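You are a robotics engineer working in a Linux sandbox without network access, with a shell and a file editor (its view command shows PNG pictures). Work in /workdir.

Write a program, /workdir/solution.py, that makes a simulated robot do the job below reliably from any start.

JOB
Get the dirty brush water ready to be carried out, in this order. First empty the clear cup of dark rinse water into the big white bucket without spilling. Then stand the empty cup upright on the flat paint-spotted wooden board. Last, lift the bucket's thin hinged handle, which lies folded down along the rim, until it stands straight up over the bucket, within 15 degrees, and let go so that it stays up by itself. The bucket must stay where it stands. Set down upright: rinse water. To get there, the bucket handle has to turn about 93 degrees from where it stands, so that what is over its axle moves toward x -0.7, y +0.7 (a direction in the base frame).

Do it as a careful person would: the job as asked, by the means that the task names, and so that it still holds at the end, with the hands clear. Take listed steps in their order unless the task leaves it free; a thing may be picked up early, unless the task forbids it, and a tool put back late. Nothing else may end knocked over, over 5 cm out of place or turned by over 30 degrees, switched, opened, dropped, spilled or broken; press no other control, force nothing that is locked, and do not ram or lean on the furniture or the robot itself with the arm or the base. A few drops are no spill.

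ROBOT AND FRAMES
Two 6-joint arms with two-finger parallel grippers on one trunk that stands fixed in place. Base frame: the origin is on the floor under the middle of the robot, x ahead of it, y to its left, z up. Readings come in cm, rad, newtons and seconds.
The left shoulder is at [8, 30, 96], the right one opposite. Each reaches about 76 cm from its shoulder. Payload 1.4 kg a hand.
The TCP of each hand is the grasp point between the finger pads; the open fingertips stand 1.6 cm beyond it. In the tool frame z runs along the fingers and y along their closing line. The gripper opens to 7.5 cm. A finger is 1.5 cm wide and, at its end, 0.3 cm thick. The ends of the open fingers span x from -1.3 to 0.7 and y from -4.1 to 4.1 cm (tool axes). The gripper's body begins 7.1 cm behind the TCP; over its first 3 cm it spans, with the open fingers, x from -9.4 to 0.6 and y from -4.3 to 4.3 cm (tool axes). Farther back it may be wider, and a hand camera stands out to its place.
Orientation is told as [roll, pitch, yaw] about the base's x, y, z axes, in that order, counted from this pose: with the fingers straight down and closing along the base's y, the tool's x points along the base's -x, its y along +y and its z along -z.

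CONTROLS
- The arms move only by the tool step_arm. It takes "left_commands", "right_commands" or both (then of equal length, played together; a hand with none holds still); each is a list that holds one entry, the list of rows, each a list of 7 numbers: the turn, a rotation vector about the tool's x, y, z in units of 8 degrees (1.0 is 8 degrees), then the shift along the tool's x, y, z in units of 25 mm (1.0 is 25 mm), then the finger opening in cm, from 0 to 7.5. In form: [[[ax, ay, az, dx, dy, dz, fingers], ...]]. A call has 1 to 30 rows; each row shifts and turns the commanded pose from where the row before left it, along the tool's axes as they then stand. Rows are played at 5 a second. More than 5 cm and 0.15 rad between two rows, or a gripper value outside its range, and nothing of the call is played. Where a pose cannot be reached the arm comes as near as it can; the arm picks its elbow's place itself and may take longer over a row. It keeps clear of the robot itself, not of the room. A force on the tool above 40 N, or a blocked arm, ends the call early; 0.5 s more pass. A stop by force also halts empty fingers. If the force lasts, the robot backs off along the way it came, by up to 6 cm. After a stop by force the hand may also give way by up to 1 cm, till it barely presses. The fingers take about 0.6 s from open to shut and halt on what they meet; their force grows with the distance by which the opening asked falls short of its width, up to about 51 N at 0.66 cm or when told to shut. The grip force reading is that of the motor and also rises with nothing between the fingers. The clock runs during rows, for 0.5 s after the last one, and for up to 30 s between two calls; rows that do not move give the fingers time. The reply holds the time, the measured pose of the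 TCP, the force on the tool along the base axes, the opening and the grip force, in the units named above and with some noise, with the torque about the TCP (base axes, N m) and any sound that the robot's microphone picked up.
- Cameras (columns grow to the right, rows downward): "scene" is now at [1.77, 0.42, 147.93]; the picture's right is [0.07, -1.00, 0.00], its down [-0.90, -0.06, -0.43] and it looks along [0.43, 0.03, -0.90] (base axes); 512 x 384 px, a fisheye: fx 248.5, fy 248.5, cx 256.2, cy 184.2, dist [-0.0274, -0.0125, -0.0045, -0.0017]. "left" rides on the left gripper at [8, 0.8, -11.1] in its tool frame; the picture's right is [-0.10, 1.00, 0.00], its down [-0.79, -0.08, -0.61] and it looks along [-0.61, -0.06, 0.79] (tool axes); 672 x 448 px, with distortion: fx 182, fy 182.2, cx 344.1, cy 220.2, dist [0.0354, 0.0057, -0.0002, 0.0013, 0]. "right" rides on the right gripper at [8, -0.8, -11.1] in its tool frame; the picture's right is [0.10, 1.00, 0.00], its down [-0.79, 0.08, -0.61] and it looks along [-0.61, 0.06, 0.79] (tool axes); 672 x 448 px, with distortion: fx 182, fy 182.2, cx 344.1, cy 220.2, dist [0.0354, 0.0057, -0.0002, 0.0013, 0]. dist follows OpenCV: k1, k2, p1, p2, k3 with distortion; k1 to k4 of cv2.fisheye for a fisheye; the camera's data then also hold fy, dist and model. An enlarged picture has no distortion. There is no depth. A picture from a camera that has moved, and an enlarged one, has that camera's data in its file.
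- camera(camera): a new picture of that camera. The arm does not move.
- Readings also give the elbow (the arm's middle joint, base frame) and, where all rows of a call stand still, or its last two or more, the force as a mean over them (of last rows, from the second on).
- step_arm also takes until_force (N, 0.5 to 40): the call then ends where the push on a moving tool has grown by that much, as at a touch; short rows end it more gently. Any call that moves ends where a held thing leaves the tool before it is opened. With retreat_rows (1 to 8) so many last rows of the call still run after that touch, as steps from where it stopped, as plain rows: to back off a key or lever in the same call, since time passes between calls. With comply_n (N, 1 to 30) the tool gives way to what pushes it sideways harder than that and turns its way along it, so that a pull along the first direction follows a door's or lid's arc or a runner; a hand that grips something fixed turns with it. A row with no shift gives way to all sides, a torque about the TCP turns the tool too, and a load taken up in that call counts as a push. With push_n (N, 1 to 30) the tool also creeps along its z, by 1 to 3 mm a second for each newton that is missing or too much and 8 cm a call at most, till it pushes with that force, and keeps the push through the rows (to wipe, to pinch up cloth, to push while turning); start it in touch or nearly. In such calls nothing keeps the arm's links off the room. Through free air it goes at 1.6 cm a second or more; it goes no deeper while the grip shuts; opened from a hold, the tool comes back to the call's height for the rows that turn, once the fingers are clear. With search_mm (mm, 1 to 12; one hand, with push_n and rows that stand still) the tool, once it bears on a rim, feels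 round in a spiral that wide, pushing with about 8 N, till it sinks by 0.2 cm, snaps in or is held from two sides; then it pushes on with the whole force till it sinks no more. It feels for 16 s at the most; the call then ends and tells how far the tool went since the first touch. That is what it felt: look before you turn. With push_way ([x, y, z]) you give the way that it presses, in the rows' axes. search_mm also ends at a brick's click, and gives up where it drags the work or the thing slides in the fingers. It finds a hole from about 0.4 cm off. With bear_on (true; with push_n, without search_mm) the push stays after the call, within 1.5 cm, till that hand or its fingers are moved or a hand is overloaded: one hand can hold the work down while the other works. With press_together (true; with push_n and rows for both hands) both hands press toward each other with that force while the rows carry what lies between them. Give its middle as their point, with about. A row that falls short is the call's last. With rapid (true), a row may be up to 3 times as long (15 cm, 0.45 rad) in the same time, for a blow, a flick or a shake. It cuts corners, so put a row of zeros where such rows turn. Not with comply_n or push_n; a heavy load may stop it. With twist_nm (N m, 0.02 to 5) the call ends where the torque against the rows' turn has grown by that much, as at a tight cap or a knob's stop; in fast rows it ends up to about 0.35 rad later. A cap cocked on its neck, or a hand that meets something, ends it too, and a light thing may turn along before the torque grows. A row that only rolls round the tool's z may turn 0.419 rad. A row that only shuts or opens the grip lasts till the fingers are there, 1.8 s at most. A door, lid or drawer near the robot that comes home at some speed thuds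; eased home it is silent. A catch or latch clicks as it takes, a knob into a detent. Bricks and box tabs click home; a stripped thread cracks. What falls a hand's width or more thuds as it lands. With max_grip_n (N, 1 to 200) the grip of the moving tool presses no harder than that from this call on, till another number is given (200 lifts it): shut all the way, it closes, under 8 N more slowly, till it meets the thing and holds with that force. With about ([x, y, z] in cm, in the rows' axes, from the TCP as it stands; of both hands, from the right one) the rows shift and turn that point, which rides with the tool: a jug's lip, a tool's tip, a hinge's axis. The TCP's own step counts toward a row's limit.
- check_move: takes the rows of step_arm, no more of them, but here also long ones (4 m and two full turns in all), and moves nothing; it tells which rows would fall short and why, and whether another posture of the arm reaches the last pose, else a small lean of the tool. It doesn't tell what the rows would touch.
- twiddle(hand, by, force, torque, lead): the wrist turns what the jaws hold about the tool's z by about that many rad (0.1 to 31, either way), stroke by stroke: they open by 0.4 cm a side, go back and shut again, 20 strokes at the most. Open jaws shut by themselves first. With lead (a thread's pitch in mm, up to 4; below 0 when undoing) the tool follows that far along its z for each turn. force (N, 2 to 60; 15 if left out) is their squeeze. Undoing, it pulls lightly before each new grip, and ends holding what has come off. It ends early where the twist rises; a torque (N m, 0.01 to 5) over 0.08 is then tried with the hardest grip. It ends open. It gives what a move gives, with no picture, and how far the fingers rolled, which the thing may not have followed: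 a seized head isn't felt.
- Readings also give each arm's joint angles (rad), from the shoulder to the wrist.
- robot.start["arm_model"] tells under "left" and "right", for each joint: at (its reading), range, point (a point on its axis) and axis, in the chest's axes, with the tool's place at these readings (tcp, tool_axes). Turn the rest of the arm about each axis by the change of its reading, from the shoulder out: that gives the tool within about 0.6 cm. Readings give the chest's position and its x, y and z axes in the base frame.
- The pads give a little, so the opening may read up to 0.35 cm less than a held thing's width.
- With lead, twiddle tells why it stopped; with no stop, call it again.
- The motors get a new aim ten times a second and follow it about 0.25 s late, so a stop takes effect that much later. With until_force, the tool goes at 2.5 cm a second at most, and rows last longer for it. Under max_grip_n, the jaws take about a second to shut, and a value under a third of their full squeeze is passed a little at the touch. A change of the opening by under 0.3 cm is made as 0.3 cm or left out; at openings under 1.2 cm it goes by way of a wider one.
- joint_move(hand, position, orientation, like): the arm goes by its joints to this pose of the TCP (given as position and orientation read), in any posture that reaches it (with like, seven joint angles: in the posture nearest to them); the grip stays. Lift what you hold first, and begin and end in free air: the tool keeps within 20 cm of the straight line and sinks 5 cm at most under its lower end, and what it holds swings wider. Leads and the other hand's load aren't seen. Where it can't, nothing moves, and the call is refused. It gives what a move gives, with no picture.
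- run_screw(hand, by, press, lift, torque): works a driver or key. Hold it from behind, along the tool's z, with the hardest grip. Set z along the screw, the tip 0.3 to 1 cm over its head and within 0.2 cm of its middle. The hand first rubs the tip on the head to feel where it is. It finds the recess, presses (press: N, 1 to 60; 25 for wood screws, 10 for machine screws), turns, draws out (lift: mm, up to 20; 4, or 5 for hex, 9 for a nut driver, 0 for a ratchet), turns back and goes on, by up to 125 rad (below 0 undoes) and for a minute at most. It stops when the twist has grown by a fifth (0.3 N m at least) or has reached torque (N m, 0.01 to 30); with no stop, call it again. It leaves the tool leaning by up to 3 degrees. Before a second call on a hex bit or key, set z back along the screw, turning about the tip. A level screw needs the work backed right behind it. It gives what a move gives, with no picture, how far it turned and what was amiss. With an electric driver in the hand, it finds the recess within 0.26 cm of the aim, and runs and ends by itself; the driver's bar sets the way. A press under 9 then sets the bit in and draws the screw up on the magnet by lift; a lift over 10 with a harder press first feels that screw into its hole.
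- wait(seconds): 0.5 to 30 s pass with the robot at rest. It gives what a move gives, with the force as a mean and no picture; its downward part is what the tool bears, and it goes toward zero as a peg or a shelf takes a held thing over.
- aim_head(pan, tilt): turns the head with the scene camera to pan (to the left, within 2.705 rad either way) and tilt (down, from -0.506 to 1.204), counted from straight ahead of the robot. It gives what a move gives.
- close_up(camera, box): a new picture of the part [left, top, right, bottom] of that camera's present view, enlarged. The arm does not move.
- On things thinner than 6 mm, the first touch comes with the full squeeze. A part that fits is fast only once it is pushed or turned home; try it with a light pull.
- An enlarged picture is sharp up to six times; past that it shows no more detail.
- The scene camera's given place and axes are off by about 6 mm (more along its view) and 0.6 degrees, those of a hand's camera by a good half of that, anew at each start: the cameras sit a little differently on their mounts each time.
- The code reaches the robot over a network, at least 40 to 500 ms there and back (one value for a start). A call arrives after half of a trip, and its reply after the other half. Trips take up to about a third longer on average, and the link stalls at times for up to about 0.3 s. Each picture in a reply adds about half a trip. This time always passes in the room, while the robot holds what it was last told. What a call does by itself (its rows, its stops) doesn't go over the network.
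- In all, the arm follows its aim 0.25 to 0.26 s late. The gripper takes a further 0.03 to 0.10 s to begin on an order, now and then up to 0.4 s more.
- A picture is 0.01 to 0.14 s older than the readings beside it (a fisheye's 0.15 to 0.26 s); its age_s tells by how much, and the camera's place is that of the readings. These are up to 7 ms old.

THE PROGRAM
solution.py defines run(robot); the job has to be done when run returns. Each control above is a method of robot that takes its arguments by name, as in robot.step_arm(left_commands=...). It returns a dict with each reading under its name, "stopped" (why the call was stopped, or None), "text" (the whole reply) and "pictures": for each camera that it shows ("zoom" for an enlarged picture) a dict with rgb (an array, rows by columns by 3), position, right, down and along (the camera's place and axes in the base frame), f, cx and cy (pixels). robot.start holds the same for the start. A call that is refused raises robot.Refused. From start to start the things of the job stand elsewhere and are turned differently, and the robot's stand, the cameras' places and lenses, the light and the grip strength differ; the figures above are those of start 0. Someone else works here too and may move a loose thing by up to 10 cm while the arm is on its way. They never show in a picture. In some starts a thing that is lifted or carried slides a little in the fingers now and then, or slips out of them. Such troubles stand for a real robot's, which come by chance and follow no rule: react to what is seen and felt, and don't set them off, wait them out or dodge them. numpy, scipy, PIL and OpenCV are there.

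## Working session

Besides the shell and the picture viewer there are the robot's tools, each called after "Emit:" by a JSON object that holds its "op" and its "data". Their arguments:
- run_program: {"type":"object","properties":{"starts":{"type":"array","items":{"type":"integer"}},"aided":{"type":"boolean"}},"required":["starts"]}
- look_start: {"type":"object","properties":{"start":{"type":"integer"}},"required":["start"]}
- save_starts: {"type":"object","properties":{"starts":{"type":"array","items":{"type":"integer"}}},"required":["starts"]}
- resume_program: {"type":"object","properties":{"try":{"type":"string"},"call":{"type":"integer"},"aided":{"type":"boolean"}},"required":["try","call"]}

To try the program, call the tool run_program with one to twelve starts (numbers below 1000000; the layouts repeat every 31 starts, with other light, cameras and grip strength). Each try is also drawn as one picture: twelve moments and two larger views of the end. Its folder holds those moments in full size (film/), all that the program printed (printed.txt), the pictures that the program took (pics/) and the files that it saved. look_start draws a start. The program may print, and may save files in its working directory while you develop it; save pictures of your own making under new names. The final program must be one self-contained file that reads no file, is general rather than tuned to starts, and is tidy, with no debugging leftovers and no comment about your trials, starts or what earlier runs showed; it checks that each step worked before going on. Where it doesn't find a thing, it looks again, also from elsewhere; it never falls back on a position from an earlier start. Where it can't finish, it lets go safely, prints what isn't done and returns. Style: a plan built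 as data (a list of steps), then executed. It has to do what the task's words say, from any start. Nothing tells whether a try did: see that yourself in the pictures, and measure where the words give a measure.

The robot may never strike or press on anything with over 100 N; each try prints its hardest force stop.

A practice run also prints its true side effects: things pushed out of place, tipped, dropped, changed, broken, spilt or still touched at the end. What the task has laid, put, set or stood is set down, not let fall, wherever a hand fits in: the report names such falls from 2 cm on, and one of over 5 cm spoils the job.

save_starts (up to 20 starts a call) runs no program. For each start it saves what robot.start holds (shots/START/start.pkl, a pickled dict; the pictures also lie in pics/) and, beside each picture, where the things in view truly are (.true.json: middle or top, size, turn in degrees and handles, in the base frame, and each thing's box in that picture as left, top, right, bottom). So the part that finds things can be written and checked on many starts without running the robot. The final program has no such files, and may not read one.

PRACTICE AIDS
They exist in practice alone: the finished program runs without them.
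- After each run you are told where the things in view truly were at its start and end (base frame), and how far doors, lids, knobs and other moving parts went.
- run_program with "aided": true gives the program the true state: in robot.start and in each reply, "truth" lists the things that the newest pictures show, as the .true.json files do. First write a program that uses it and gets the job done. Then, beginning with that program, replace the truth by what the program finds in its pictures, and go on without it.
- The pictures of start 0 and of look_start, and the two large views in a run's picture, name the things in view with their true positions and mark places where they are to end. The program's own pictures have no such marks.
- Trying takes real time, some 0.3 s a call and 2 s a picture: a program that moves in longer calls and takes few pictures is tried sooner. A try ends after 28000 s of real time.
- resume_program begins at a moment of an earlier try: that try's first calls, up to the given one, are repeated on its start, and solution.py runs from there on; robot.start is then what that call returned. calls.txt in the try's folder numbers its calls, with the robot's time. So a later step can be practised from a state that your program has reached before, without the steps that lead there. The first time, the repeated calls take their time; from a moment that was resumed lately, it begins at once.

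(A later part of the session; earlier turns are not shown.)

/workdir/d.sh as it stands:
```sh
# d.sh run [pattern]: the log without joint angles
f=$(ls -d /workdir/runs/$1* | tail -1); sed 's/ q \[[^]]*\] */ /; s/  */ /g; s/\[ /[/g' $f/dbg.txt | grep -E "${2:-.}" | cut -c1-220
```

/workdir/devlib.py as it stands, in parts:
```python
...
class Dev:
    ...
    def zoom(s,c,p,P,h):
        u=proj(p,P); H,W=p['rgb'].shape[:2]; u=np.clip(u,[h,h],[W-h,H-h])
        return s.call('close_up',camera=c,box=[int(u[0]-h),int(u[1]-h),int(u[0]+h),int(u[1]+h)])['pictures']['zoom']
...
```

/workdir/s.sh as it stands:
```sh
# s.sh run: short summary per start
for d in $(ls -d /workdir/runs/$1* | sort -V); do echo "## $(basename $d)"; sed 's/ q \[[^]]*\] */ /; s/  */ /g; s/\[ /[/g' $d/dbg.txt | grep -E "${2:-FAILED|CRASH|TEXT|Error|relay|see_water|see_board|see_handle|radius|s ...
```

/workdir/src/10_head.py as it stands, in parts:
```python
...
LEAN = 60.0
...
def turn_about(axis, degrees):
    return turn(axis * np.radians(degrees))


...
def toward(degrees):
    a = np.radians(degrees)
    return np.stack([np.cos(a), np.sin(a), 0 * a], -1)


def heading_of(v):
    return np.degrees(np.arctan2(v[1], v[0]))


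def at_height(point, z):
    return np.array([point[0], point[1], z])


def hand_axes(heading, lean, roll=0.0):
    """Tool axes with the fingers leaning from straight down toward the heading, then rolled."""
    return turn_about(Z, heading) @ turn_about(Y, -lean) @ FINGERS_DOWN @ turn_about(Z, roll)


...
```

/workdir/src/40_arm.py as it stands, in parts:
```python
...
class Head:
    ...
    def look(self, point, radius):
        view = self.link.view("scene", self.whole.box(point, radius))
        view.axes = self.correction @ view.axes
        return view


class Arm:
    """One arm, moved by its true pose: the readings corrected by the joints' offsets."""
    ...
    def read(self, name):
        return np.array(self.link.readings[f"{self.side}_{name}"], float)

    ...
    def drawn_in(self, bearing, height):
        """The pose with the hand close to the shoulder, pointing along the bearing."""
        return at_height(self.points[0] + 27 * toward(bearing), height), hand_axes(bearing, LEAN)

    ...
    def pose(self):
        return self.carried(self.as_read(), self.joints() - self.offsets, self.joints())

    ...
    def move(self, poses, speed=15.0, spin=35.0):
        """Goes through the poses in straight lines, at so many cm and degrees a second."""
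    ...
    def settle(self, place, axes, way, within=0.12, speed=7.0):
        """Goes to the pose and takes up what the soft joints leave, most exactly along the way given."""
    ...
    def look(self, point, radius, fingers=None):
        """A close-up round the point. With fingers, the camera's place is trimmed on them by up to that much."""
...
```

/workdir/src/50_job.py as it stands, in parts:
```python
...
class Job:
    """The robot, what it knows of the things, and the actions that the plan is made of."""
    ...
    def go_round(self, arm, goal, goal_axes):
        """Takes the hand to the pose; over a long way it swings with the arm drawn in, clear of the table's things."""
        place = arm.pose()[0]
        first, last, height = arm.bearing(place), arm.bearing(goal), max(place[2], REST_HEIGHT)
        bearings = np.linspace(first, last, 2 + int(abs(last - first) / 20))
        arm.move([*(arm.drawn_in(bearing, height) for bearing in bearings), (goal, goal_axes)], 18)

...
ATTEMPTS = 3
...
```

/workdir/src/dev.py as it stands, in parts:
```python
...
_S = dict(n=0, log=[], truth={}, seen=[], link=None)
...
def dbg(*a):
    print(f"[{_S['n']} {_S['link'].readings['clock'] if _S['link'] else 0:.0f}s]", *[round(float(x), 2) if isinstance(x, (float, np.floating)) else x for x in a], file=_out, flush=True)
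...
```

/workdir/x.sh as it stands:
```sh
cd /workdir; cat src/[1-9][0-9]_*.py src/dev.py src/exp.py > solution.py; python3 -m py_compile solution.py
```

Emit:
{"op": "run_program", "data": {"starts": [17,13,8], "aided": true}}

```text
start 17: the program ran to its end; ended at 58 s after 58 calls; force stops 0; side effects: rinse cup is still touched; picture: runs/017_start17/film.png
truly, at the start (base frame, cm): rinse water cup middle [42.4, -40.2, 81.0], turned -140.0 degrees; bucket middle [50.0, -3.0, 89.2], turned 45.0 degrees; drying board middle [46.7, 23.6, 76.3], turned -179.0 degrees; bucket handle middle [59.4, -12.4, 99.8], turned to 93.0 degrees (shut 93.0, open -93.0); used paper towel middle [42.5, -56.0, 76.4], its own corners [[51.8, -52.1, 76.9], [35.2, -49.5, 76.0], [33.3, -60.1, 76.4], [49.8, -62.6, 76.3]], 100% lying open; single doorway tile middle [63.0, 32.5, 78.9], turned -90.0 degrees; grey floor tile middle [63.0, 24.0, 76.4], turned -85.0 degrees; palette lid middle [52.9, -40.3, 76.9], turned -90.0 degrees; fine paint brush middle [58.8, -56.0, 76.3], turned 86.0 degrees; primed floor tile middle [71.5, 32.0, 76.4], turned -89.0 degrees; overhead camera middle [54.6, -39.0, 102.7], turned to -35.0 degrees (shut -35.0, open 35.0); bare floor tile middle [71.5, 24.0, 76.3], turned -93.0 degrees; castle grey paint bottle cap middle [64.5, -64.5, 87.5], turned -150.0 degrees; corner doorway tile middle [61.5, -44.2, 78.9], turned 160.0 degrees; coiled steel cable middle [40.3, -87.0, 105.7]; castle grey paint bottle middle [64.5, -64.5, 81.2], turned -150.0 degrees
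truly, at the end (base frame, cm): rinse water cup middle [41.3, -23.6, 99.1], turned -117.0 degrees; bucket middle [50.0, -3.0, 89.2], turned 45.0 degrees; drying board middle [46.7, 23.6, 76.3], turned -179.0 degrees; bucket handle middle [59.4, -12.4, 99.8], turned to 93.0 degrees (shut 93.0, open -93.0); overhead camera record key middle [56.3, -36.1, 103.5], slid to -0.0 (shut 0.0, open 0.2); overhead camera middle [54.6, -39.0, 102.7], turned to -35.0 degrees (shut -35.0, open 35.0); palette lid middle [52.9, -40.3, 76.9], turned -90.0 degrees; corner doorway tile middle [61.5, -44.2, 78.9], turned 160.0 degrees; fine paint brush middle [58.8, -56.0, 76.3], turned 86.0 degrees; single doorway tile middle [63.0, 32.5, 78.9], turned -90.0 degrees
truly, parts that move: bucket handle turns from 93 (shut) to -93 (open) degrees: 93 at the start, 93 to 93 on the way, 93 at the end; overhead camera turns from -35 (shut) to 35 (open) degrees: -35 at the start, -35 to -35 on the way, -35 at the end; overhead camera record key slides from 0 (shut) to 2 (open) mm: -0 at the start, -0 to -0 on the way, -0 at the end

start 13: the program ran to its end; ended at 68 s after 61 calls; force stops 0; side effects: rinse cup is still touched; picture: runs/017_start13/film.png
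truly, at the start (base frame, cm): rinse water cup middle [64.7, -34.3, 81.0], turned 91.0 degrees; bucket middle [60.0, -8.0, 89.2], turned 45.0 degrees; drying board middle [56.0, 18.0, 76.3], turned 0.0 degrees; palette lid middle [62.9, -45.3, 76.9], turned -90.0 degrees; overhead camera middle [64.6, -44.0, 102.7], turned to -35.0 degrees (shut -35.0, open 35.0); used paper towel middle [52.5, -61.0, 76.4], its own corners [[61.8, -57.1, 76.9], [45.2, -54.5, 76.0], [43.3, -65.1, 76.4], [59.8, -67.6, 76.3]], 100% lying open; single doorway tile middle [73.0, 27.5, 78.9], turned -90.0 degrees; grey floor tile middle [73.0, 19.0, 76.4], turned -85.0 degrees; primed floor tile middle [81.5, 27.0, 76.4], turned -89.0 degrees; fine paint brush middle [68.8, -61.0, 76.3], turned 86.0 degrees; bare floor tile middle [81.5, 19.0, 76.3], turned -93.0 degrees
truly, at the end (base frame, cm): rinse water cup middle [41.8, -24.4, 99.1], turned 104.0 degrees; bucket middle [60.0, -8.0, 89.2], turned 45.0 degrees; drying board middle [56.0, 18.0, 76.3], turned 0.0 degrees; overhead camera record key middle [66.3, -41.1, 103.5], slid to -0.0 (shut 0.0, open 0.2); overhead camera middle [64.6, -44.0, 102.7], turned to -35.0 degrees (shut -35.0, open 35.0); palette lid middle [62.9, -45.3, 76.9], turned -90.0 degrees; used paper towel middle [52.5, -61.0, 76.4], its own corners [[61.8, -57.1, 76.9], [45.2, -54.5, 76.0], [43.3, -65.1, 76.4], [59.8, -67.6, 76.3]], 100% lying open
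truly, parts that move: overhead camera turns from -35 (shut) to 35 (open) degrees: -35 at the start, -35 to -35 on the way, -35 at the end; bucket handle turns from 93 (shut) to -93 (open) degrees: 93 at the start, 93 to 93 on the way, 93 at the end; overhead camera record key slides from 0 (shut) to 2 (open) mm: -0 at the start, -0 to -0 on the way, -0 at the end

start 8: the program ran to its end; ended at 60 s after 59 calls; force stops 0; side effects: rinse cup is still touched; picture: runs/017_start8/film.png
truly, at the start (base frame, cm): rinse water cup middle [55.0, -24.7, 81.0], turned -93.0 degrees; bucket middle [50.0, 2.0, 89.2], turned 45.0 degrees; drying board middle [46.0, 28.0, 76.3], turned 0.0 degrees; bucket handle middle [59.4, -7.4, 99.8], turned to 93.0 degrees (shut 93.0, open -93.0); palette lid middle [52.9, -35.3, 76.9], turned -90.0 degrees; grey floor tile middle [63.0, 29.0, 76.4], turned -85.0 degrees; used paper towel middle [42.5, -51.0, 76.4], its own corners [[51.8, -47.1, 76.9], [35.2, -44.5, 76.0], [33.3, -55.1, 76.4], [49.8, -57.6, 76.3]], 100% lying open; single doorway tile middle [63.0, 37.5, 78.9], turned -90.0 degrees; overhead camera middle [54.6, -34.0, 102.7], turned to -35.0 degrees (shut -35.0, open 35.0); bare floor tile middle [71.5, 29.0, 76.3], turned -93.0 degrees; corner doorway tile middle [61.5, -39.2, 78.9], turned 160.0 degrees; primed floor tile middle [71.5, 37.0, 76.4], turned -89.0 degrees; fine paint brush middle [58.8, -51.0, 76.3], turned 86.0 degrees; yellow stippling brush middle [70.2, 52.6, 76.4], turned -6.0 degrees; black ink pot lid middle [81.5, 30.0, 79.9], turned -90.0 degrees; black ink pot middle [81.5, 30.0, 78.0], turned -90.0 degrees
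truly, at the end (base frame, cm): rinse water cup middle [41.8, -24.2, 99.4], turned -90.0 degrees; bucket middle [50.0, 2.0, 89.2], turned 45.0 degrees; drying board middle [46.0, 28.0, 76.3], turned 0.0 degrees; bucket handle middle [59.4, -7.4, 99.8], turned to 93.0 degrees (shut 93.0, open -93.0); overhead camera middle [54.6, -34.0, 102.7], turned to -35.0 degrees (shut -35.0, open 35.0); palette lid middle [52.9, -35.3, 76.9], turned -90.0 degrees; corner doorway tile middle [61.5, -39.2, 78.9], turned 160.0 degrees; used paper towel middle [42.5, -51.0, 76.4], its own corners [[51.8, -47.1, 76.9], [35.2, -44.5, 76.0], [33.3, -55.1, 76.4], [49.8, -57.6, 76.3]], 100% lying open; fine paint brush middle [58.8, -51.0, 76.3], turned 86.0 degrees; single doorway tile middle [63.0, 37.5, 78.9], turned -90.0 degrees; grey floor tile middle [63.0, 29.0, 76.4], turned -85.0 degrees; castle grey paint bottle cap middle [64.5, -59.5, 87.5], turned -150.0 degrees
truly, parts that move: bucket handle turns from 93 (shut) to -93 (open) degrees: 93 at the start, 93 to 93 on the way, 93 at the end; overhead camera turns from -35 (shut) to 35 (open) degrees: -35 at the start, -35 to -35 on the way, -35 at the end; overhead camera record key slides from 0 (shut) to 2 (open) mm: -0 at the start, -0 to -0 on the way, -0 at the end; tripod camera shutter key slides from 0 (shut) to 2 (open) mm: -0 at the start, -0 to -0 on the way, -0 at the end
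```

```bash
cd /workdir && sh s.sh 017 'REL|FAILED|TEXT|CRASH|Error'
```

```text
## 017_start8
[31 30s] REL first [0.49 -0.02 -0.26] tilt 2 z 82.7 g 6.79 5.4 {'foot_top_z': [77.5, 87.8]}
[33 32s] REL [0.5 0.21 -0.08] tilt 1 z 91.9 g 6.79 6.1 
[35 34s] REL [0.49 0.03 -0.17] tilt 1 z 99.0 g 6.79 5.5 
[37 37s] REL [0.45 0.19 -0.09] tilt 1 z 106.0 g 6.79 5.3 
[39 39s] REL [0.48 0.06 -0.05] tilt 1 z 90.6 g 6.79 5.6 
[41 40s] REL [0.54 0.23 -0.1 ] tilt 1 z 91.2 g 6.79 5.2 
[43 42s] REL [0.52 -0.08 -0.14] tilt 1 z 99.6 g 6.79 5.6 
[45 45s] REL [0.43 0.13 -0.13] tilt 1 z 106.0 g 6.79 5.3 
[47 47s] REL [0.49 -0.01 -0.15] tilt 1 z 90.5 g 6.79 5.7 
[49 49s] REL [0.47 0.24 -0.04] tilt 1 z 91.1 g 6.79 5.5 
[51 51s] REL [0.5 -0.03 -0.09] tilt 1 z 99.8 g 6.79 6.0 
[53 54s] REL [0.39 0.16 -0.11] tilt 1 z 106.0 g 6.79 5.8 
[55 56s] REL [0.56 -0.03 -0.14] tilt 0 z 90.4 g 6.79 5.6 
[57 57s] REL [0.5 0.23 -0.15] tilt 1 z 91.3 g 6.79 6.2 
[59 59s] REL [0.53 -0.07 -0.09] tilt 1 z 99.4 g 6.79 4.8 
## 017_start13
[33 35s] REL first [0.31 -0.47 -0.07] tilt 2 z 81.6 g 6.57 8.1 {'foot_top_z': [76.4, 86.7]}
[35 37s] REL [0.35 -0.22 0.2 ] tilt 2 z 92.3 g 6.57 8.2 
[37 40s] REL [0.42 -0.18 0.16] tilt 3 z 99.4 g 6.54 5.8 
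[39 42s] REL [0.36 -0.4 0.09] tilt 3 z 106.0 g 6.54 6.4 
[41 45s] REL [0.5 -0.26 0.1 ] tilt 2 z 90.8 g 6.54 6.6 
[43 46s] REL [0.46 -0.2 0.07] tilt 2 z 91.7 g 6.54 6.1 
[45 48s] REL [0.61 -0.16 0. ] tilt 5 z 99.4 g 6.51 4.4 
[47 51s] REL [0.54 -0.42 0.03] tilt 5 z 106.0 g 6.51 5.4 
[49 54s] REL [0.67 -0.33 0.06] tilt 4 z 90.7 g 6.51 4.7 
[51 55s] REL [0.57 -0.16 -0.01] tilt 5 z 91.1 g 6.51 5.3 
[53 58s] REL [0.59 -0.14 0.04] tilt 4 z 100.0 g 6.51 5.2 
[55 60s] REL [0.49 -0.4 -0. ] tilt 5 z 106.2 g 6.51 4.8 
[57 63s] REL [0.61 -0.29 0.05] tilt 5 z 90.5 g 6.51 4.9 
[59 65s] REL [0.66 -0.16 -0. ] tilt 4 z 91.6 g 6.51 5.6 
[61 67s] REL [0.78 -0.21 -0.2 ] tilt 8 z 99.1 g 6.45 4.3 
## 017_start17
[30 28s] REL first [-0.08 0.32 -0.25] tilt 1 z 83.3 g 6.78 6.0 {'foot_top_z': [78.1, 88.4]}
[32 30s] REL [0.01 0.21 -0.32] tilt 3 z 91.1 g 6.77 5.5 
[34 32s] REL [0.18 0.41 -0.36] tilt 2 z 99.7 g 6.77 6.1 
[36 35s] REL [0.15 0.09 -0.37] tilt 2 z 105.4 g 6.77 6.3 
[38 37s] REL [0.06 0.22 -0.33] tilt 2 z 90.3 g 6.77 5.6 
[40 39s] REL [0.02 0.41 -0.37] tilt 4 z 91.0 g 6.77 5.8 
[42 41s] REL [0.25 0.43 -0.41] tilt 3 z 99.2 g 6.77 5.9 
[44 44s] REL [0.12 0.24 -0.45] tilt 4 z 105.8 g 6.77 5.6 
[46 46s] REL [-0.01 0.33 -0.36] tilt 3 z 90.2 g 6.77 6.3 
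[48 47s] REL [-0.06 0.48 -0.46] tilt 3 z 91.0 g 6.77 5.3 
[50 49s] REL [0.24 0.47 -0.43] tilt 3 z 99.1 g 6.77 5.4 
[52 52s] REL [0.16 0.2 -0.46] tilt 4 z 105.7 g 6.77 5.7 
[54 54s] REL [-0.04 0.3 -0.38] tilt 3 z 90.2 g 6.77 4.8 
[56 56s] REL [0.04 0.36 -0.39] tilt 3 z 91.1 g 6.77 5.9 
[58 58s] REL [0.23 0.47 -0.43] tilt 4 z 99.1 g 6.77 5.4 
```

```bash
cd /workdir && cat > src/exp.py <<'EOF'
def rel(arm,tag=''):
    place,axes=arm.pose(); arm.look(place-Z,9); t=_S['truth']['rinse water cup']; h=heading_of(axes[:,2])
    dbg('REL',tag,(np.array(t['centre'])-place)@turn_about(Z,h),'tilt',t['tilt'],'z',t['centre'][2],'g',arm.read('opening'),arm.read('finger_force'))
def shuffle(job,arm,n=8):
    rel(arm,'first')
    if arm.pose()[0][2]>105: job.go_round(arm,*arm.drawn_in(-10,104))
    for i in range(n):
        k=[(34,0,92),(34,20,100),(34,-15,106),(34,5,90)][i%4]
        arm.move([(at_height(arm.points[0]+k[0]*toward(k[1]-10),k[2]),hand_axes(k[1]-10,LEAN))],15); rel(arm)
def shuffle2(job,arm): shuffle(job,arm,16)
_grip=Arm.grip
def grip(self,opening,**k):
    if opening==0:
        rel(self,'before'); p,a=self.pose(); h=heading_of(a[:,2]); self.settle(p+1.8*toward(h),a,toward(h+90),0.15,3); rel(self,'deep')
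    _grip(self,opening,**k)
    if opening==0: rel(self,'shut')
Arm.grip=grip
PLAN=PLAN[:3]+[("x","right",[Job.take_cup,shuffle,Job.pour,shuffle2])]; ATTEMPTS=1
EOF
sh x.sh
```

```text
(no output)
```

Emit:
{"op": "run_program", "data": {"starts": [17,13,8], "aided": true}}

```text
start 17: the program ran to its end; ended at 110 s after 94 calls; force stops 0; side effects: rinse cup is still touched; picture: runs/018_start17/film.png
truly, at the start (base frame, cm): rinse water cup middle [42.4, -40.2, 81.0], turned -140.0 degrees; bucket middle [50.0, -3.0, 89.2], turned 45.0 degrees; drying board middle [46.7, 23.6, 76.3], turned -179.0 degrees; bucket handle middle [59.4, -12.4, 99.8], turned to 93.0 degrees (shut 93.0, open -93.0); used paper towel middle [42.5, -56.0, 76.4], its own corners [[51.8, -52.1, 76.9], [35.2, -49.5, 76.0], [33.3, -60.1, 76.4], [49.8, -62.6, 76.3]], 100% lying open; single doorway tile middle [63.0, 32.5, 78.9], turned -90.0 degrees; grey floor tile middle [63.0, 24.0, 76.4], turned -85.0 degrees; palette lid middle [52.9, -40.3, 76.9], turned -90.0 degrees; fine paint brush middle [58.8, -56.0, 76.3], turned 86.0 degrees; primed floor tile middle [71.5, 32.0, 76.4], turned -89.0 degrees; overhead camera middle [54.6, -39.0, 102.7], turned to -35.0 degrees (shut -35.0, open 35.0); bare floor tile middle [71.5, 24.0, 76.3], turned -93.0 degrees; castle grey paint bottle cap middle [64.5, -64.5, 87.5], turned -150.0 degrees; corner doorway tile middle [61.5, -44.2, 78.9], turned 160.0 degrees; coiled steel cable middle [40.3, -87.0, 105.7]; castle grey paint bottle middle [64.5, -64.5, 81.2], turned -150.0 degrees
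truly, at the end (base frame, cm): rinse water cup middle [37.4, -33.0, 87.5], turned -131.0 degrees; bucket middle [50.0, -3.0, 89.2], turned 45.0 degrees; drying board middle [46.7, 23.6, 76.3], turned -179.0 degrees; bucket handle middle [59.4, -12.4, 99.8], turned to 93.0 degrees (shut 93.0, open -93.0); overhead camera middle [54.6, -39.0, 102.7], turned to -35.0 degrees (shut -35.0, open 35.0); palette lid middle [52.9, -40.3, 76.9], turned -90.0 degrees; overhead camera record key middle [56.3, -36.1, 103.5], slid to -0.0 (shut 0.0, open 0.2); used paper towel middle [42.5, -56.0, 76.4], its own corners [[51.8, -52.1, 76.9], [35.2, -49.5, 76.0], [33.3, -60.1, 76.4], [49.8, -62.6, 76.3]], 100% lying open; corner doorway tile middle [61.5, -44.2, 78.9], turned 160.0 degrees; fine paint brush middle [58.8, -56.0, 76.3], turned 86.0 degrees; castle grey paint bottle cap middle [64.5, -64.5, 87.5], turned -150.0 degrees; castle grey paint bottle middle [64.5, -64.5, 81.2], turned -150.0 degrees; single doorway tile middle [63.0, 32.5, 78.9], turned -90.0 degrees
truly, parts that move: bucket handle turns from 93 (shut) to -93 (open) degrees: 93 at the start, 93 to 93 on the way, 93 at the end; overhead camera turns from -35 (shut) to 35 (open) degrees: -35 at the start, -35 to -35 on the way, -35 at the end; overhead camera record key slides from 0 (shut) to 2 (open) mm: -0 at the start, -0 to -0 on the way, -0 at the end

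start 13: the program ran to its end; ended at 119 s after 95 calls; force stops 0; side effects: rinse cup is still touched; picture: runs/018_start13/film.png
truly, at the start (base frame, cm): rinse water cup middle [64.7, -34.3, 81.0], turned 91.0 degrees; bucket middle [60.0, -8.0, 89.2], turned 45.0 degrees; drying board middle [56.0, 18.0, 76.3], turned 0.0 degrees; palette lid middle [62.9, -45.3, 76.9], turned -90.0 degrees; overhead camera middle [64.6, -44.0, 102.7], turned to -35.0 degrees (shut -35.0, open 35.0); used paper towel middle [52.5, -61.0, 76.4], its own corners [[61.8, -57.1, 76.9], [45.2, -54.5, 76.0], [43.3, -65.1, 76.4], [59.8, -67.6, 76.3]], 100% lying open; single doorway tile middle [73.0, 27.5, 78.9], turned -90.0 degrees; grey floor tile middle [73.0, 19.0, 76.4], turned -85.0 degrees; primed floor tile middle [81.5, 27.0, 76.4], turned -89.0 degrees; fine paint brush middle [68.8, -61.0, 76.3], turned 86.0 degrees; bare floor tile middle [81.5, 19.0, 76.3], turned -93.0 degrees
truly, at the end (base frame, cm): rinse water cup middle [38.9, -33.1, 89.7], turned 98.0 degrees; bucket middle [60.0, -8.0, 89.2], turned 45.0 degrees; drying board middle [56.0, 18.0, 76.3], turned 0.0 degrees; overhead camera middle [64.6, -44.0, 102.7], turned to -35.0 degrees (shut -35.0, open 35.0); palette lid middle [62.9, -45.3, 76.9], turned -90.0 degrees; overhead camera record key middle [66.3, -41.1, 103.5], slid to -0.0 (shut 0.0, open 0.2); used paper towel middle [52.5, -61.0, 76.4], its own corners [[61.8, -57.1, 76.9], [45.2, -54.5, 76.0], [43.3, -65.1, 76.4], [59.8, -67.6, 76.3]], 100% lying open; corner doorway tile middle [71.5, -49.2, 78.9], turned 160.0 degrees; fine paint brush middle [68.8, -61.0, 76.3], turned 86.0 degrees
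truly, parts that move: overhead camera turns from -35 (shut) to 35 (open) degrees: -35 at the start, -35 to -35 on the way, -35 at the end; bucket handle turns from 93 (shut) to -93 (open) degrees: 93 at the start, 93 to 93 on the way, 93 at the end; overhead camera record key slides from 0 (shut) to 2 (open) mm: -0 at the start, -0 to -0 on the way, -0 at the end

start 8: the program ran to its end; ended at 110 s after 94 calls; force stops 0; side effects: rinse cup is still touched; picture: runs/018_start8/film.png
truly, at the start (base frame, cm): rinse water cup middle [55.0, -24.7, 81.0], turned -93.0 degrees; bucket middle [50.0, 2.0, 89.2], turned 45.0 degrees; drying board middle [46.0, 28.0, 76.3], turned 0.0 degrees; bucket handle middle [59.4, -7.4, 99.8], turned to 93.0 degrees (shut 93.0, open -93.0); palette lid middle [52.9, -35.3, 76.9], turned -90.0 degrees; grey floor tile middle [63.0, 29.0, 76.4], turned -85.0 degrees; used paper towel middle [42.5, -51.0, 76.4], its own corners [[51.8, -47.1, 76.9], [35.2, -44.5, 76.0], [33.3, -55.1, 76.4], [49.8, -57.6, 76.3]], 100% lying open; single doorway tile middle [63.0, 37.5, 78.9], turned -90.0 degrees; overhead camera middle [54.6, -34.0, 102.7], turned to -35.0 degrees (shut -35.0, open 35.0); bare floor tile middle [71.5, 29.0, 76.3], turned -93.0 degrees; corner doorway tile middle [61.5, -39.2, 78.9], turned 160.0 degrees; primed floor tile middle [71.5, 37.0, 76.4], turned -89.0 degrees; fine paint brush middle [58.8, -51.0, 76.3], turned 86.0 degrees; yellow stippling brush middle [70.2, 52.6, 76.4], turned -6.0 degrees; black ink pot lid middle [81.5, 30.0, 79.9], turned -90.0 degrees; black ink pot middle [81.5, 30.0, 78.0], turned -90.0 degrees
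truly, at the end (base frame, cm): rinse water cup middle [40.8, -33.3, 90.2], turned -106.0 degrees; bucket middle [50.0, 2.0, 89.2], turned 45.0 degrees; drying board middle [46.0, 28.0, 76.3], turned 0.0 degrees; bucket handle middle [59.4, -7.4, 99.8], turned to 93.0 degrees (shut 93.0, open -93.0); palette lid middle [52.9, -35.3, 76.9], turned -90.0 degrees; overhead camera middle [54.6, -34.0, 102.7], turned to -35.0 degrees (shut -35.0, open 35.0); overhead camera record key middle [56.3, -31.1, 103.5], slid to -0.0 (shut 0.0, open 0.2); used paper towel middle [42.5, -51.0, 76.4], its own corners [[51.8, -47.1, 76.9], [35.2, -44.5, 76.0], [33.3, -55.1, 76.4], [49.8, -57.6, 76.3]], 100% lying open; corner doorway tile middle [61.5, -39.2, 78.9], turned 160.0 degrees; fine paint brush middle [58.8, -51.0, 76.3], turned 86.0 degrees; castle grey paint bottle cap middle [64.5, -59.5, 87.5], turned -150.0 degrees; castle grey paint bottle middle [64.5, -59.5, 81.2], turned -150.0 degrees; single doorway tile middle [63.0, 37.5, 78.9], turned -90.0 degrees; grey floor tile middle [63.0, 29.0, 76.4], turned -85.0 degrees
truly, parts that move: bucket handle turns from 93 (shut) to -93 (open) degrees: 93 at the start, 93 to 93 on the way, 93 at the end; overhead camera turns from -35 (shut) to 35 (open) degrees: -35 at the start, -35 to -35 on the way, -35 at the end; overhead camera record key slides from 0 (shut) to 2 (open) mm: -0 at the start, -0 to -0 on the way, -0 at the end
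```

```bash
cd /workdir && sh s.sh 018 'REL|FAILED|TEXT|CRASH|Error'
```

```text
## 018_start8
[29 27s] REL before [0.33 0.03 -0.23] tilt 0 z 81.0 g 7.49 0.0
[31 29s] REL deep [-0.74 -0.03 -0.45] tilt 0 z 81.0 g 7.49 0.0
[33 30s] REL shut [-0.67 -0.22 -0.46] tilt 0 z 81.0 g 6.79 5.8
[35 32s] REL first [-0.48 -0.24 -0.59] tilt 1 z 82.3 g 6.76 6.0
[37 35s] REL [-0.52 0.22 -0.34] tilt 1 z 91.7 g 6.76 5.9
[39 37s] REL [-0.48 0. -0.3 ] tilt 0 z 98.8 g 6.76 5.3
[41 39s] REL [-0.55 0.22 -0.32] tilt 2 z 105.8 g 6.76 5.2
[43 42s] REL [-0.5 -0.02 -0.32] tilt 1 z 90.2 g 6.76 5.2
[45 43s] REL [-0.46 0.15 -0.33] tilt 0 z 90.9 g 6.76 5.3
[47 45s] REL [-0.47 -0.05 -0.38] tilt 1 z 99.5 g 6.76 5.3
[49 47s] REL [-0.57 0.13 -0.33] tilt 2 z 105.8 g 6.79 5.4
[51 50s] REL [-0.51 0.02 -0.33] tilt 1 z 90.1 g 6.79 5.9
[61 71s] REL first [0.97 0.21 -0.67] tilt 14 z 112.4 g 6.6 9.6
[64 78s] REL [0.78 0.21 -0.28] tilt 16 z 92.0 g 6.6 9.5
[66 80s] REL [0.87 -0.07 -0.29] tilt 16 z 99.0 g 6.6 9.2
[68 83s] REL [0.75 0.14 -0.24] tilt 16 z 105.9 g 6.6 9.2
[70 85s] REL [0.84 0. -0.25] tilt 16 z 90.3 g 6.6 8.9
[72 87s] REL [0.81 0.23 -0.26] tilt 15 z 91.1 g 6.6 9.3
[74 88s] REL [0.91 -0.04 -0.25] tilt 16 z 99.6 g 6.6 9.4
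[76 91s] REL [0.78 0.18 -0.28] tilt 16 z 106.0 g 6.6 9.5
[78 93s] REL [0.89 0.12 -0.25] tilt 15 z 90.3 g 6.6 9.7
[80 94s] REL [0.86 0.15 -0.31] tilt 15 z 90.9 g 6.6 9.4
[82 96s] REL [0.82 -0.03 -0.26] tilt 16 z 99.8 g 6.6 9.6
[84 99s] REL [0.74 0.2 -0.33] tilt 16 z 105.9 g 6.6 9.6
[86 101s] REL [0.91 -0.06 -0.27] tilt 16 z 90.3 g 6.6 9.1
[88 103s] REL [0.83 0.25 -0.28] tilt 15 z 91.1 g 6.6 9.0
[90 104s] REL [0.93 -0.05 -0.24] tilt 16 z 99.6 g 6.6 9.7
[92 107s] REL [0.76 0.11 -0.26] tilt 17 z 106.1 g 6.6 9.2
[94 110s] REL [0.92 -0.04 -0.24] tilt 16 z 90.2 g 6.6 9.2
## 018_start13
[30 30s] REL before [0.21 -0.21 0.15] tilt 0 z 81.0 g 7.5 0.0
[32 32s] REL deep [-1.16 -0.19 0.11] tilt 0 z 81.0 g 7.5 0.1
[34 34s] REL shut [-1.14 -0.27 0.04] tilt 0 z 81.0 g 6.81 7.9
[36 36s] REL first [-0.95 -0.22 -0.07] tilt 2 z 81.5 g 6.78 6.1
[38 39s] REL [-0.95 -0.11 0.14] tilt 5 z 92.3 g 6.75 4.6
[40 41s] REL [-0.85 -0.15 0.19] tilt 3 z 99.5 g 6.75 5.5
[42 44s] REL [-1.09 -0.22 -0.45] tilt 7 z 105.5 g 6.66 8.5
[44 47s] REL [-1.03 -0.03 -0.35] tilt 7 z 90.4 g 6.66 8.1
[46 48s] REL [-1.06 0.01 -0.43] tilt 7 z 91.2 g 6.66 8.1
[48 50s] REL [-1.11 -0.07 -0.39] tilt 7 z 99.0 g 6.66 8.6
[50 53s] REL [-1.25 -0.09 -0.67] tilt 9 z 105.4 g 6.66 7.4
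[52 56s] REL [-1.05 0.1 -0.64] tilt 9 z 90.0 g 6.66 7.6
[62 78s] REL first [-1.07 0.01 -1.36] tilt 12 z 112.1 g 6.63 6.2
[65 85s] REL [-1.07 -0.1 -0.89] tilt 16 z 91.5 g 6.63 5.4
[67 87s] REL [-1.16 0.09 -0.81] tilt 14 z 98.2 g 6.63 5.6
[69 90s] REL [-1.2 -0.17 -1. ] tilt 16 z 105.3 g 6.63 5.8
[71 92s] REL [-1.15 -0.06 -0.89] tilt 15 z 89.7 g 6.63 6.0
[73 94s] REL [-1.11 0.09 -0.95] tilt 14 z 90.1 g 6.63 5.8
[75 96s] REL [-1.16 0.14 -0.83] tilt 15 z 99.4 g 6.63 5.6
[77 99s] REL [-1.26 -0.24 -0.97] tilt 16 z 105.4 g 6.63 5.8
[79 101s] REL [-1.06 0.04 -0.9 ] tilt 15 z 89.5 g 6.63 4.9
[81 103s] REL [-1.12 -0.07 -0.89] tilt 14 z 90.3 g 6.63 5.5
[83 105s] REL [-1.08 0.03 -0.88] tilt 15 z 99.3 g 6.63 5.2
[85 108s] REL [-1.18 -0.18 -0.89] tilt 16 z 105.2 g 6.63 5.8
[87 110s] REL [-1.09 -0.06 -0.9 ] tilt 15 z 89.6 g 6.63 5.5
[89 112s] REL [-1.17 0.04 -0.92] tilt 14 z 90.3 g 6.63 5.8
[91 114s] REL [-1.14 0.11 -0.9 ] tilt 15 z 99.1 g 6.63 5.3
[93 116s] REL [-1.2 -0.16 -1. ] tilt 16 z 105.2 g 6.63 5.1
[95 119s] REL [-1.16 -0.08 -0.91] tilt 15 z 89.7 g 6.63 5.5
## 018_start17
[29 26s] REL before [-0.19 0.28 0.01] tilt 0 z 81.0 g 7.5 0.1
[31 28s] REL deep [-1.51 0.31 -0.23] tilt 0 z 81.0 g 7.5 0.0
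[33 30s] REL shut [-1.56 0.15 -0.21] tilt 0 z 81.0 g 6.77 5.5
[35 32s] REL first [-1.46 0.15 -0.25] tilt 2 z 83.1 g 6.77 6.3
[37 34s] REL [-0.94 -0.11 -3.31] tilt 10 z 88.1 g 6.7 20.6
[39 36s] REL [-0.61 0.06 -3.25] tilt 11 z 96.6 g 6.75 9.8
[41 38s] REL [-0.92 -0.22 -3.43] tilt 12 z 102.5 g 6.73 9.3
[43 41s] REL [-0.9 -0.15 -3.31] tilt 12 z 87.3 g 6.73 9.7
[45 42s] REL [-1.23 -0.11 -3.34] tilt 12 z 88.1 g 6.72 9.5
[47 44s] REL [-1.55 -0.07 -3.44] tilt 12 z 96.3 g 6.71 7.7
[49 46s] REL [-1.66 -0.27 -3.48] tilt 12 z 102.5 g 6.7 8.1
[51 49s] REL [-1.69 -0.18 -3.42] tilt 12 z 87.2 g 6.7 8.0
[61 71s] REL first [-1.47 0.29 -3.69] tilt 11 z 109.2 g 6.69 7.1
[64 77s] REL [-1.59 -0.06 -3.46] tilt 12 z 88.8 g 6.69 7.4
[66 79s] REL [-1.49 -0.01 -3.45] tilt 11 z 95.9 g 6.69 7.3
[68 81s] REL [-2.09 -0.35 -3.15] tilt 17 z 103.1 g 6.65 4.5
[70 84s] REL [-2.12 -0.24 -3.06] tilt 17 z 87.4 g 6.65 4.7
[72 85s] REL [-2.23 -0.16 -3.03] tilt 16 z 88.2 g 6.65 4.8
[74 87s] REL [-1.97 -0.04 -3.08] tilt 17 z 96.9 g 6.65 5.0
[76 90s] REL [-2.05 -0.39 -3.19] tilt 18 z 103.1 g 6.65 4.4
[78 92s] REL [-2.33 -0.19 -2.94] tilt 19 z 87.6 g 6.64 4.3
[80 94s] REL [-2.43 -0.06 -2.93] tilt 18 z 88.4 g 6.64 4.4
[82 96s] REL [-2.14 -0.07 -2.98] tilt 19 z 96.9 g 6.64 4.6
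[84 98s] REL [-2.21 -0.35 -3.09] tilt 19 z 103.2 g 6.64 4.1
[86 101s] REL [-2.62 -0.14 -2.82] tilt 21 z 87.6 g 6.58 4.0
[88 103s] REL [-2.6 -0.03 -2.87] tilt 20 z 88.4 g 6.58 3.9
[90 105s] REL [-2.38 0.02 -2.89] tilt 21 z 97.2 g 6.58 4.2
[92 107s] REL [-2.48 -0.28 -2.94] tilt 21 z 103.3 g 6.58 4.1
[94 109s] REL [-2.65 -0.17 -2.94] tilt 21 z 87.5 g 6.58 4.1
```

```bash
cd /workdir && ls runs/018_start17/pics/*zoom.png | awk -F/ '{print $4}' | tr '\n' ' '; python3 - <<'EOF'
import cv2,numpy as np,glob
def g(r,n):
    F=sorted(glob.glob(f'/workdir/runs/018_start{r}/pics/*zoom.png')); f=F[n]; print(f)
    im=cv2.imread(f); h,w=im.shape[:2]; im=im[int(h*.1):,int(w*.2):int(w*.8)]
    return (255*(cv2.resize(im,(300,450))[::-1,::-1]/255.)**.7).astype(np.uint8)
cv2.imwrite('/workdir/v/a.png',np.vstack([np.hstack([g(17,n) for n in (-28,-27,-25,-17,-2)]),np.hstack([g(8,-27),g(8,-17),g(13,-27),g(13,-17),g(13,-2)])]))
EOF
```

```text
007_zoom.png 008_zoom.png 009_zoom.png 010_zoom.png 011_zoom.png 012_zoom.png 013_zoom.png 014_zoom.png 015_zoom.png 016_zoom.png 021_zoom.png 022_zoom.png 023_zoom.png 025_zoom.png 029_zoom.png 032_zoom.png 035_zoom.png 037_zoom.png 039_zoom.png 042_zoom.png 044_zoom.png 046_zoom.png 049_zoom.png 051_zoom.png 053_zoom.png 056_zoom.png 058_zoom.png 062_zoom.png 069_zoom.png 070_zoom.png 071_zoom.png 075_zoom.png 077_zoom.png 079_zoom.png 082_zoom.png 084_zoom.png 086_zoom.png 089_zoom.png 091_zoom.png 093_zoom.png 096_zoom.png 098_zoom.png 101_zoom.png 103_zoom.png 105_zoom.png 108_zoom.png 110_zoom.png /workdir/runs/018_start17/pics/042_zoom.png
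/workdir/runs/018_start17/pics/044_zoom.png
/workdir/runs/018_start17/pics/049_zoom.png
/workdir/runs/018_start17/pics/071_zoom.png
/workdir/runs/018_start17/pics/108_zoom.png
/workdir/runs/018_start8/pics/044_zoom.png
/workdir/runs/018_start8/pics/071_zoom.png
/workdir/runs/018_start13/pics/046_zoom.png
/workdir/runs/018_start13/pics/074_zoom.png
/workdir/runs/018_start13/pics/111_zoom.png
```

View /workdir/v/a.png

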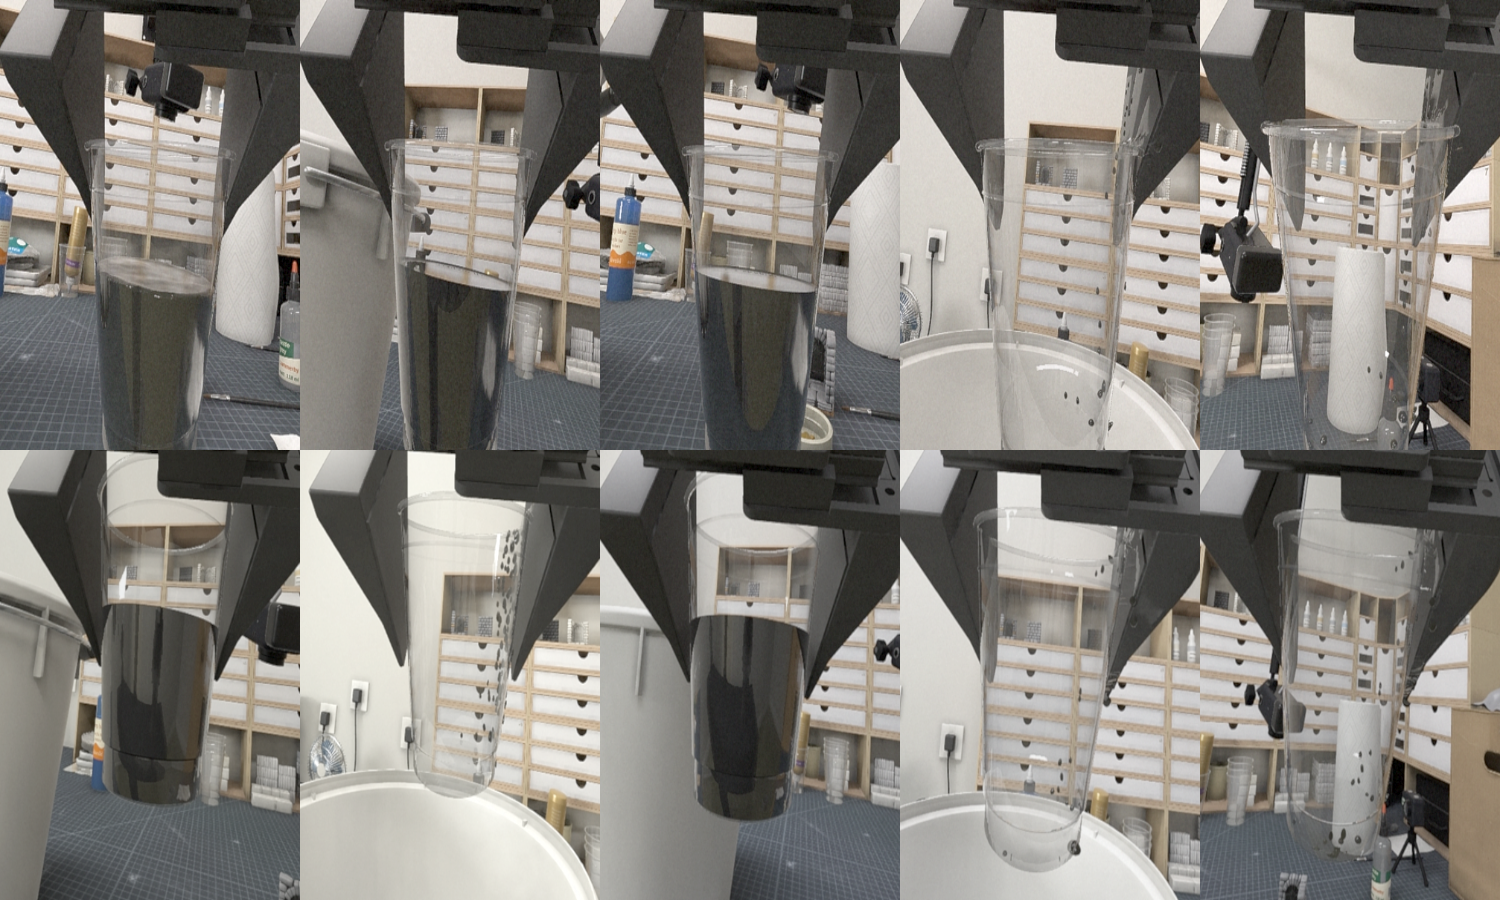

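```bash
cd /workdir && sh d.sh 016_start0 | grep -v mount | awk -F'[[ ]' '$2>=117 && $2<=132'; python3 - <<'EOF'
import cv2,numpy as np,glob
def g(r,n,flip=True):
    F=sorted(glob.glob(f'/workdir/runs/016_start{r}/pics/*zoom.png')); f=F[n]; print(f)
    im=cv2.imread(f); im=cv2.resize(im,(500,400))
    return im[::-1,::-1] if flip else im
cv2.imwrite('/workdir/v/a.png',np.vstack([np.hstack([g(0,-6,0),g(0,-5),g(0,-4,0)]),np.hstack([g(8,-3,0),g(8,-2),g(8,-1,0)])]))
EOF
```

```text
[117 137s] r 18 p [58.77, -15.04, 101.41] F [-7.0, -1.7, 1.5] g 7.49 0.1 
[118 137s] see_rim [59.58 1.95 76.64] 0.35 T:bucket c=[60.0, 2.0, 89.2] t=0 y=45.0
[119 139s] r 2 p [58.96, -13.19, 101.43] F [-4.4, -1.8, 1.4] g 7.49 0.1 
[120 139s] r 1 p [58.96, -13.2, 101.41] F [-3.0, -2.0, -0.9] g 7.49 0.1 
[121 140s] r 1 p [58.96, -13.19, 101.41] F [-3.5, -1.0, 1.4] g 7.49 0.1 
[122 141s] r 1 p [59.05, -13.29, 101.44] F [-5.2, 0.2, 1.1] g 7.49 0.0 
[123 141s] see_rim [59.58 2.02 76.2 ] 0.35 T:bucket c=[60.0, 2.0, 89.2] t=0 y=45.0
[123 141s] radius 14.17
[124 148s] r 2 p [59.06, -13.35, 100.63] F [-1.6, 0.5, 0.3] g 1.08 0.5 
[125 148s] see_rim [59.58 1.99 76.18] 0.32 T:bucket c=[60.0, 2.0, 89.2] t=0 y=45.0
[125 148s] shut 14.19 1.08 T:handle n=84.7 T:bucket c=[60.0, 2.0, 89.2] t=0 y=45.0
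[126 151s] r 13 p [58.55, -10.99, 103.42] F [2.9, -1.4, -4.5] g 1.08 0.4 
[127 156s] r 21 p [52.09, -4.31, 108.83] F [6.6, 2.2, -0.1] g 1.04 0.3 
[128 156s] top T:handle n=-12.9 T:bucket c=[60.0, 2.0, 89.2] t=0 y=45.0
[129 157s] r 2 p [52.05, -4.27, 108.78] F [1.9, 0.5, -1.0] g 3.96 0.1 
[129 157s] == withdraw right
[130 159s] r 7 p [45.23, -11.69, 112.1] F [2.7, 1.8, -0.4] g 3.96 0.1 
[131 165s] r 24 p [27.93, -45.61, 101.44] F [0.5, -1.6, 3.7] g 3.96 0.1 
[131 165s] == check_handle right
[132 165s] see_handle 177 0.56 T:handle n=-93.0
[132 165s] FAILED the handle stands at 177 degrees
[132 165s] == withdraw right
[132 165s] == raise_handle right
/workdir/runs/016_start0/pics/147_zoom.png
/workdir/runs/016_start0/pics/151_zoom.png
/workdir/runs/016_start0/pics/156_zoom.png
/workdir/runs/016_start8/pics/139_zoom.png
/workdir/runs/016_start8/pics/143_zoom.png
/workdir/runs/016_start8/pics/148_zoom.png
```

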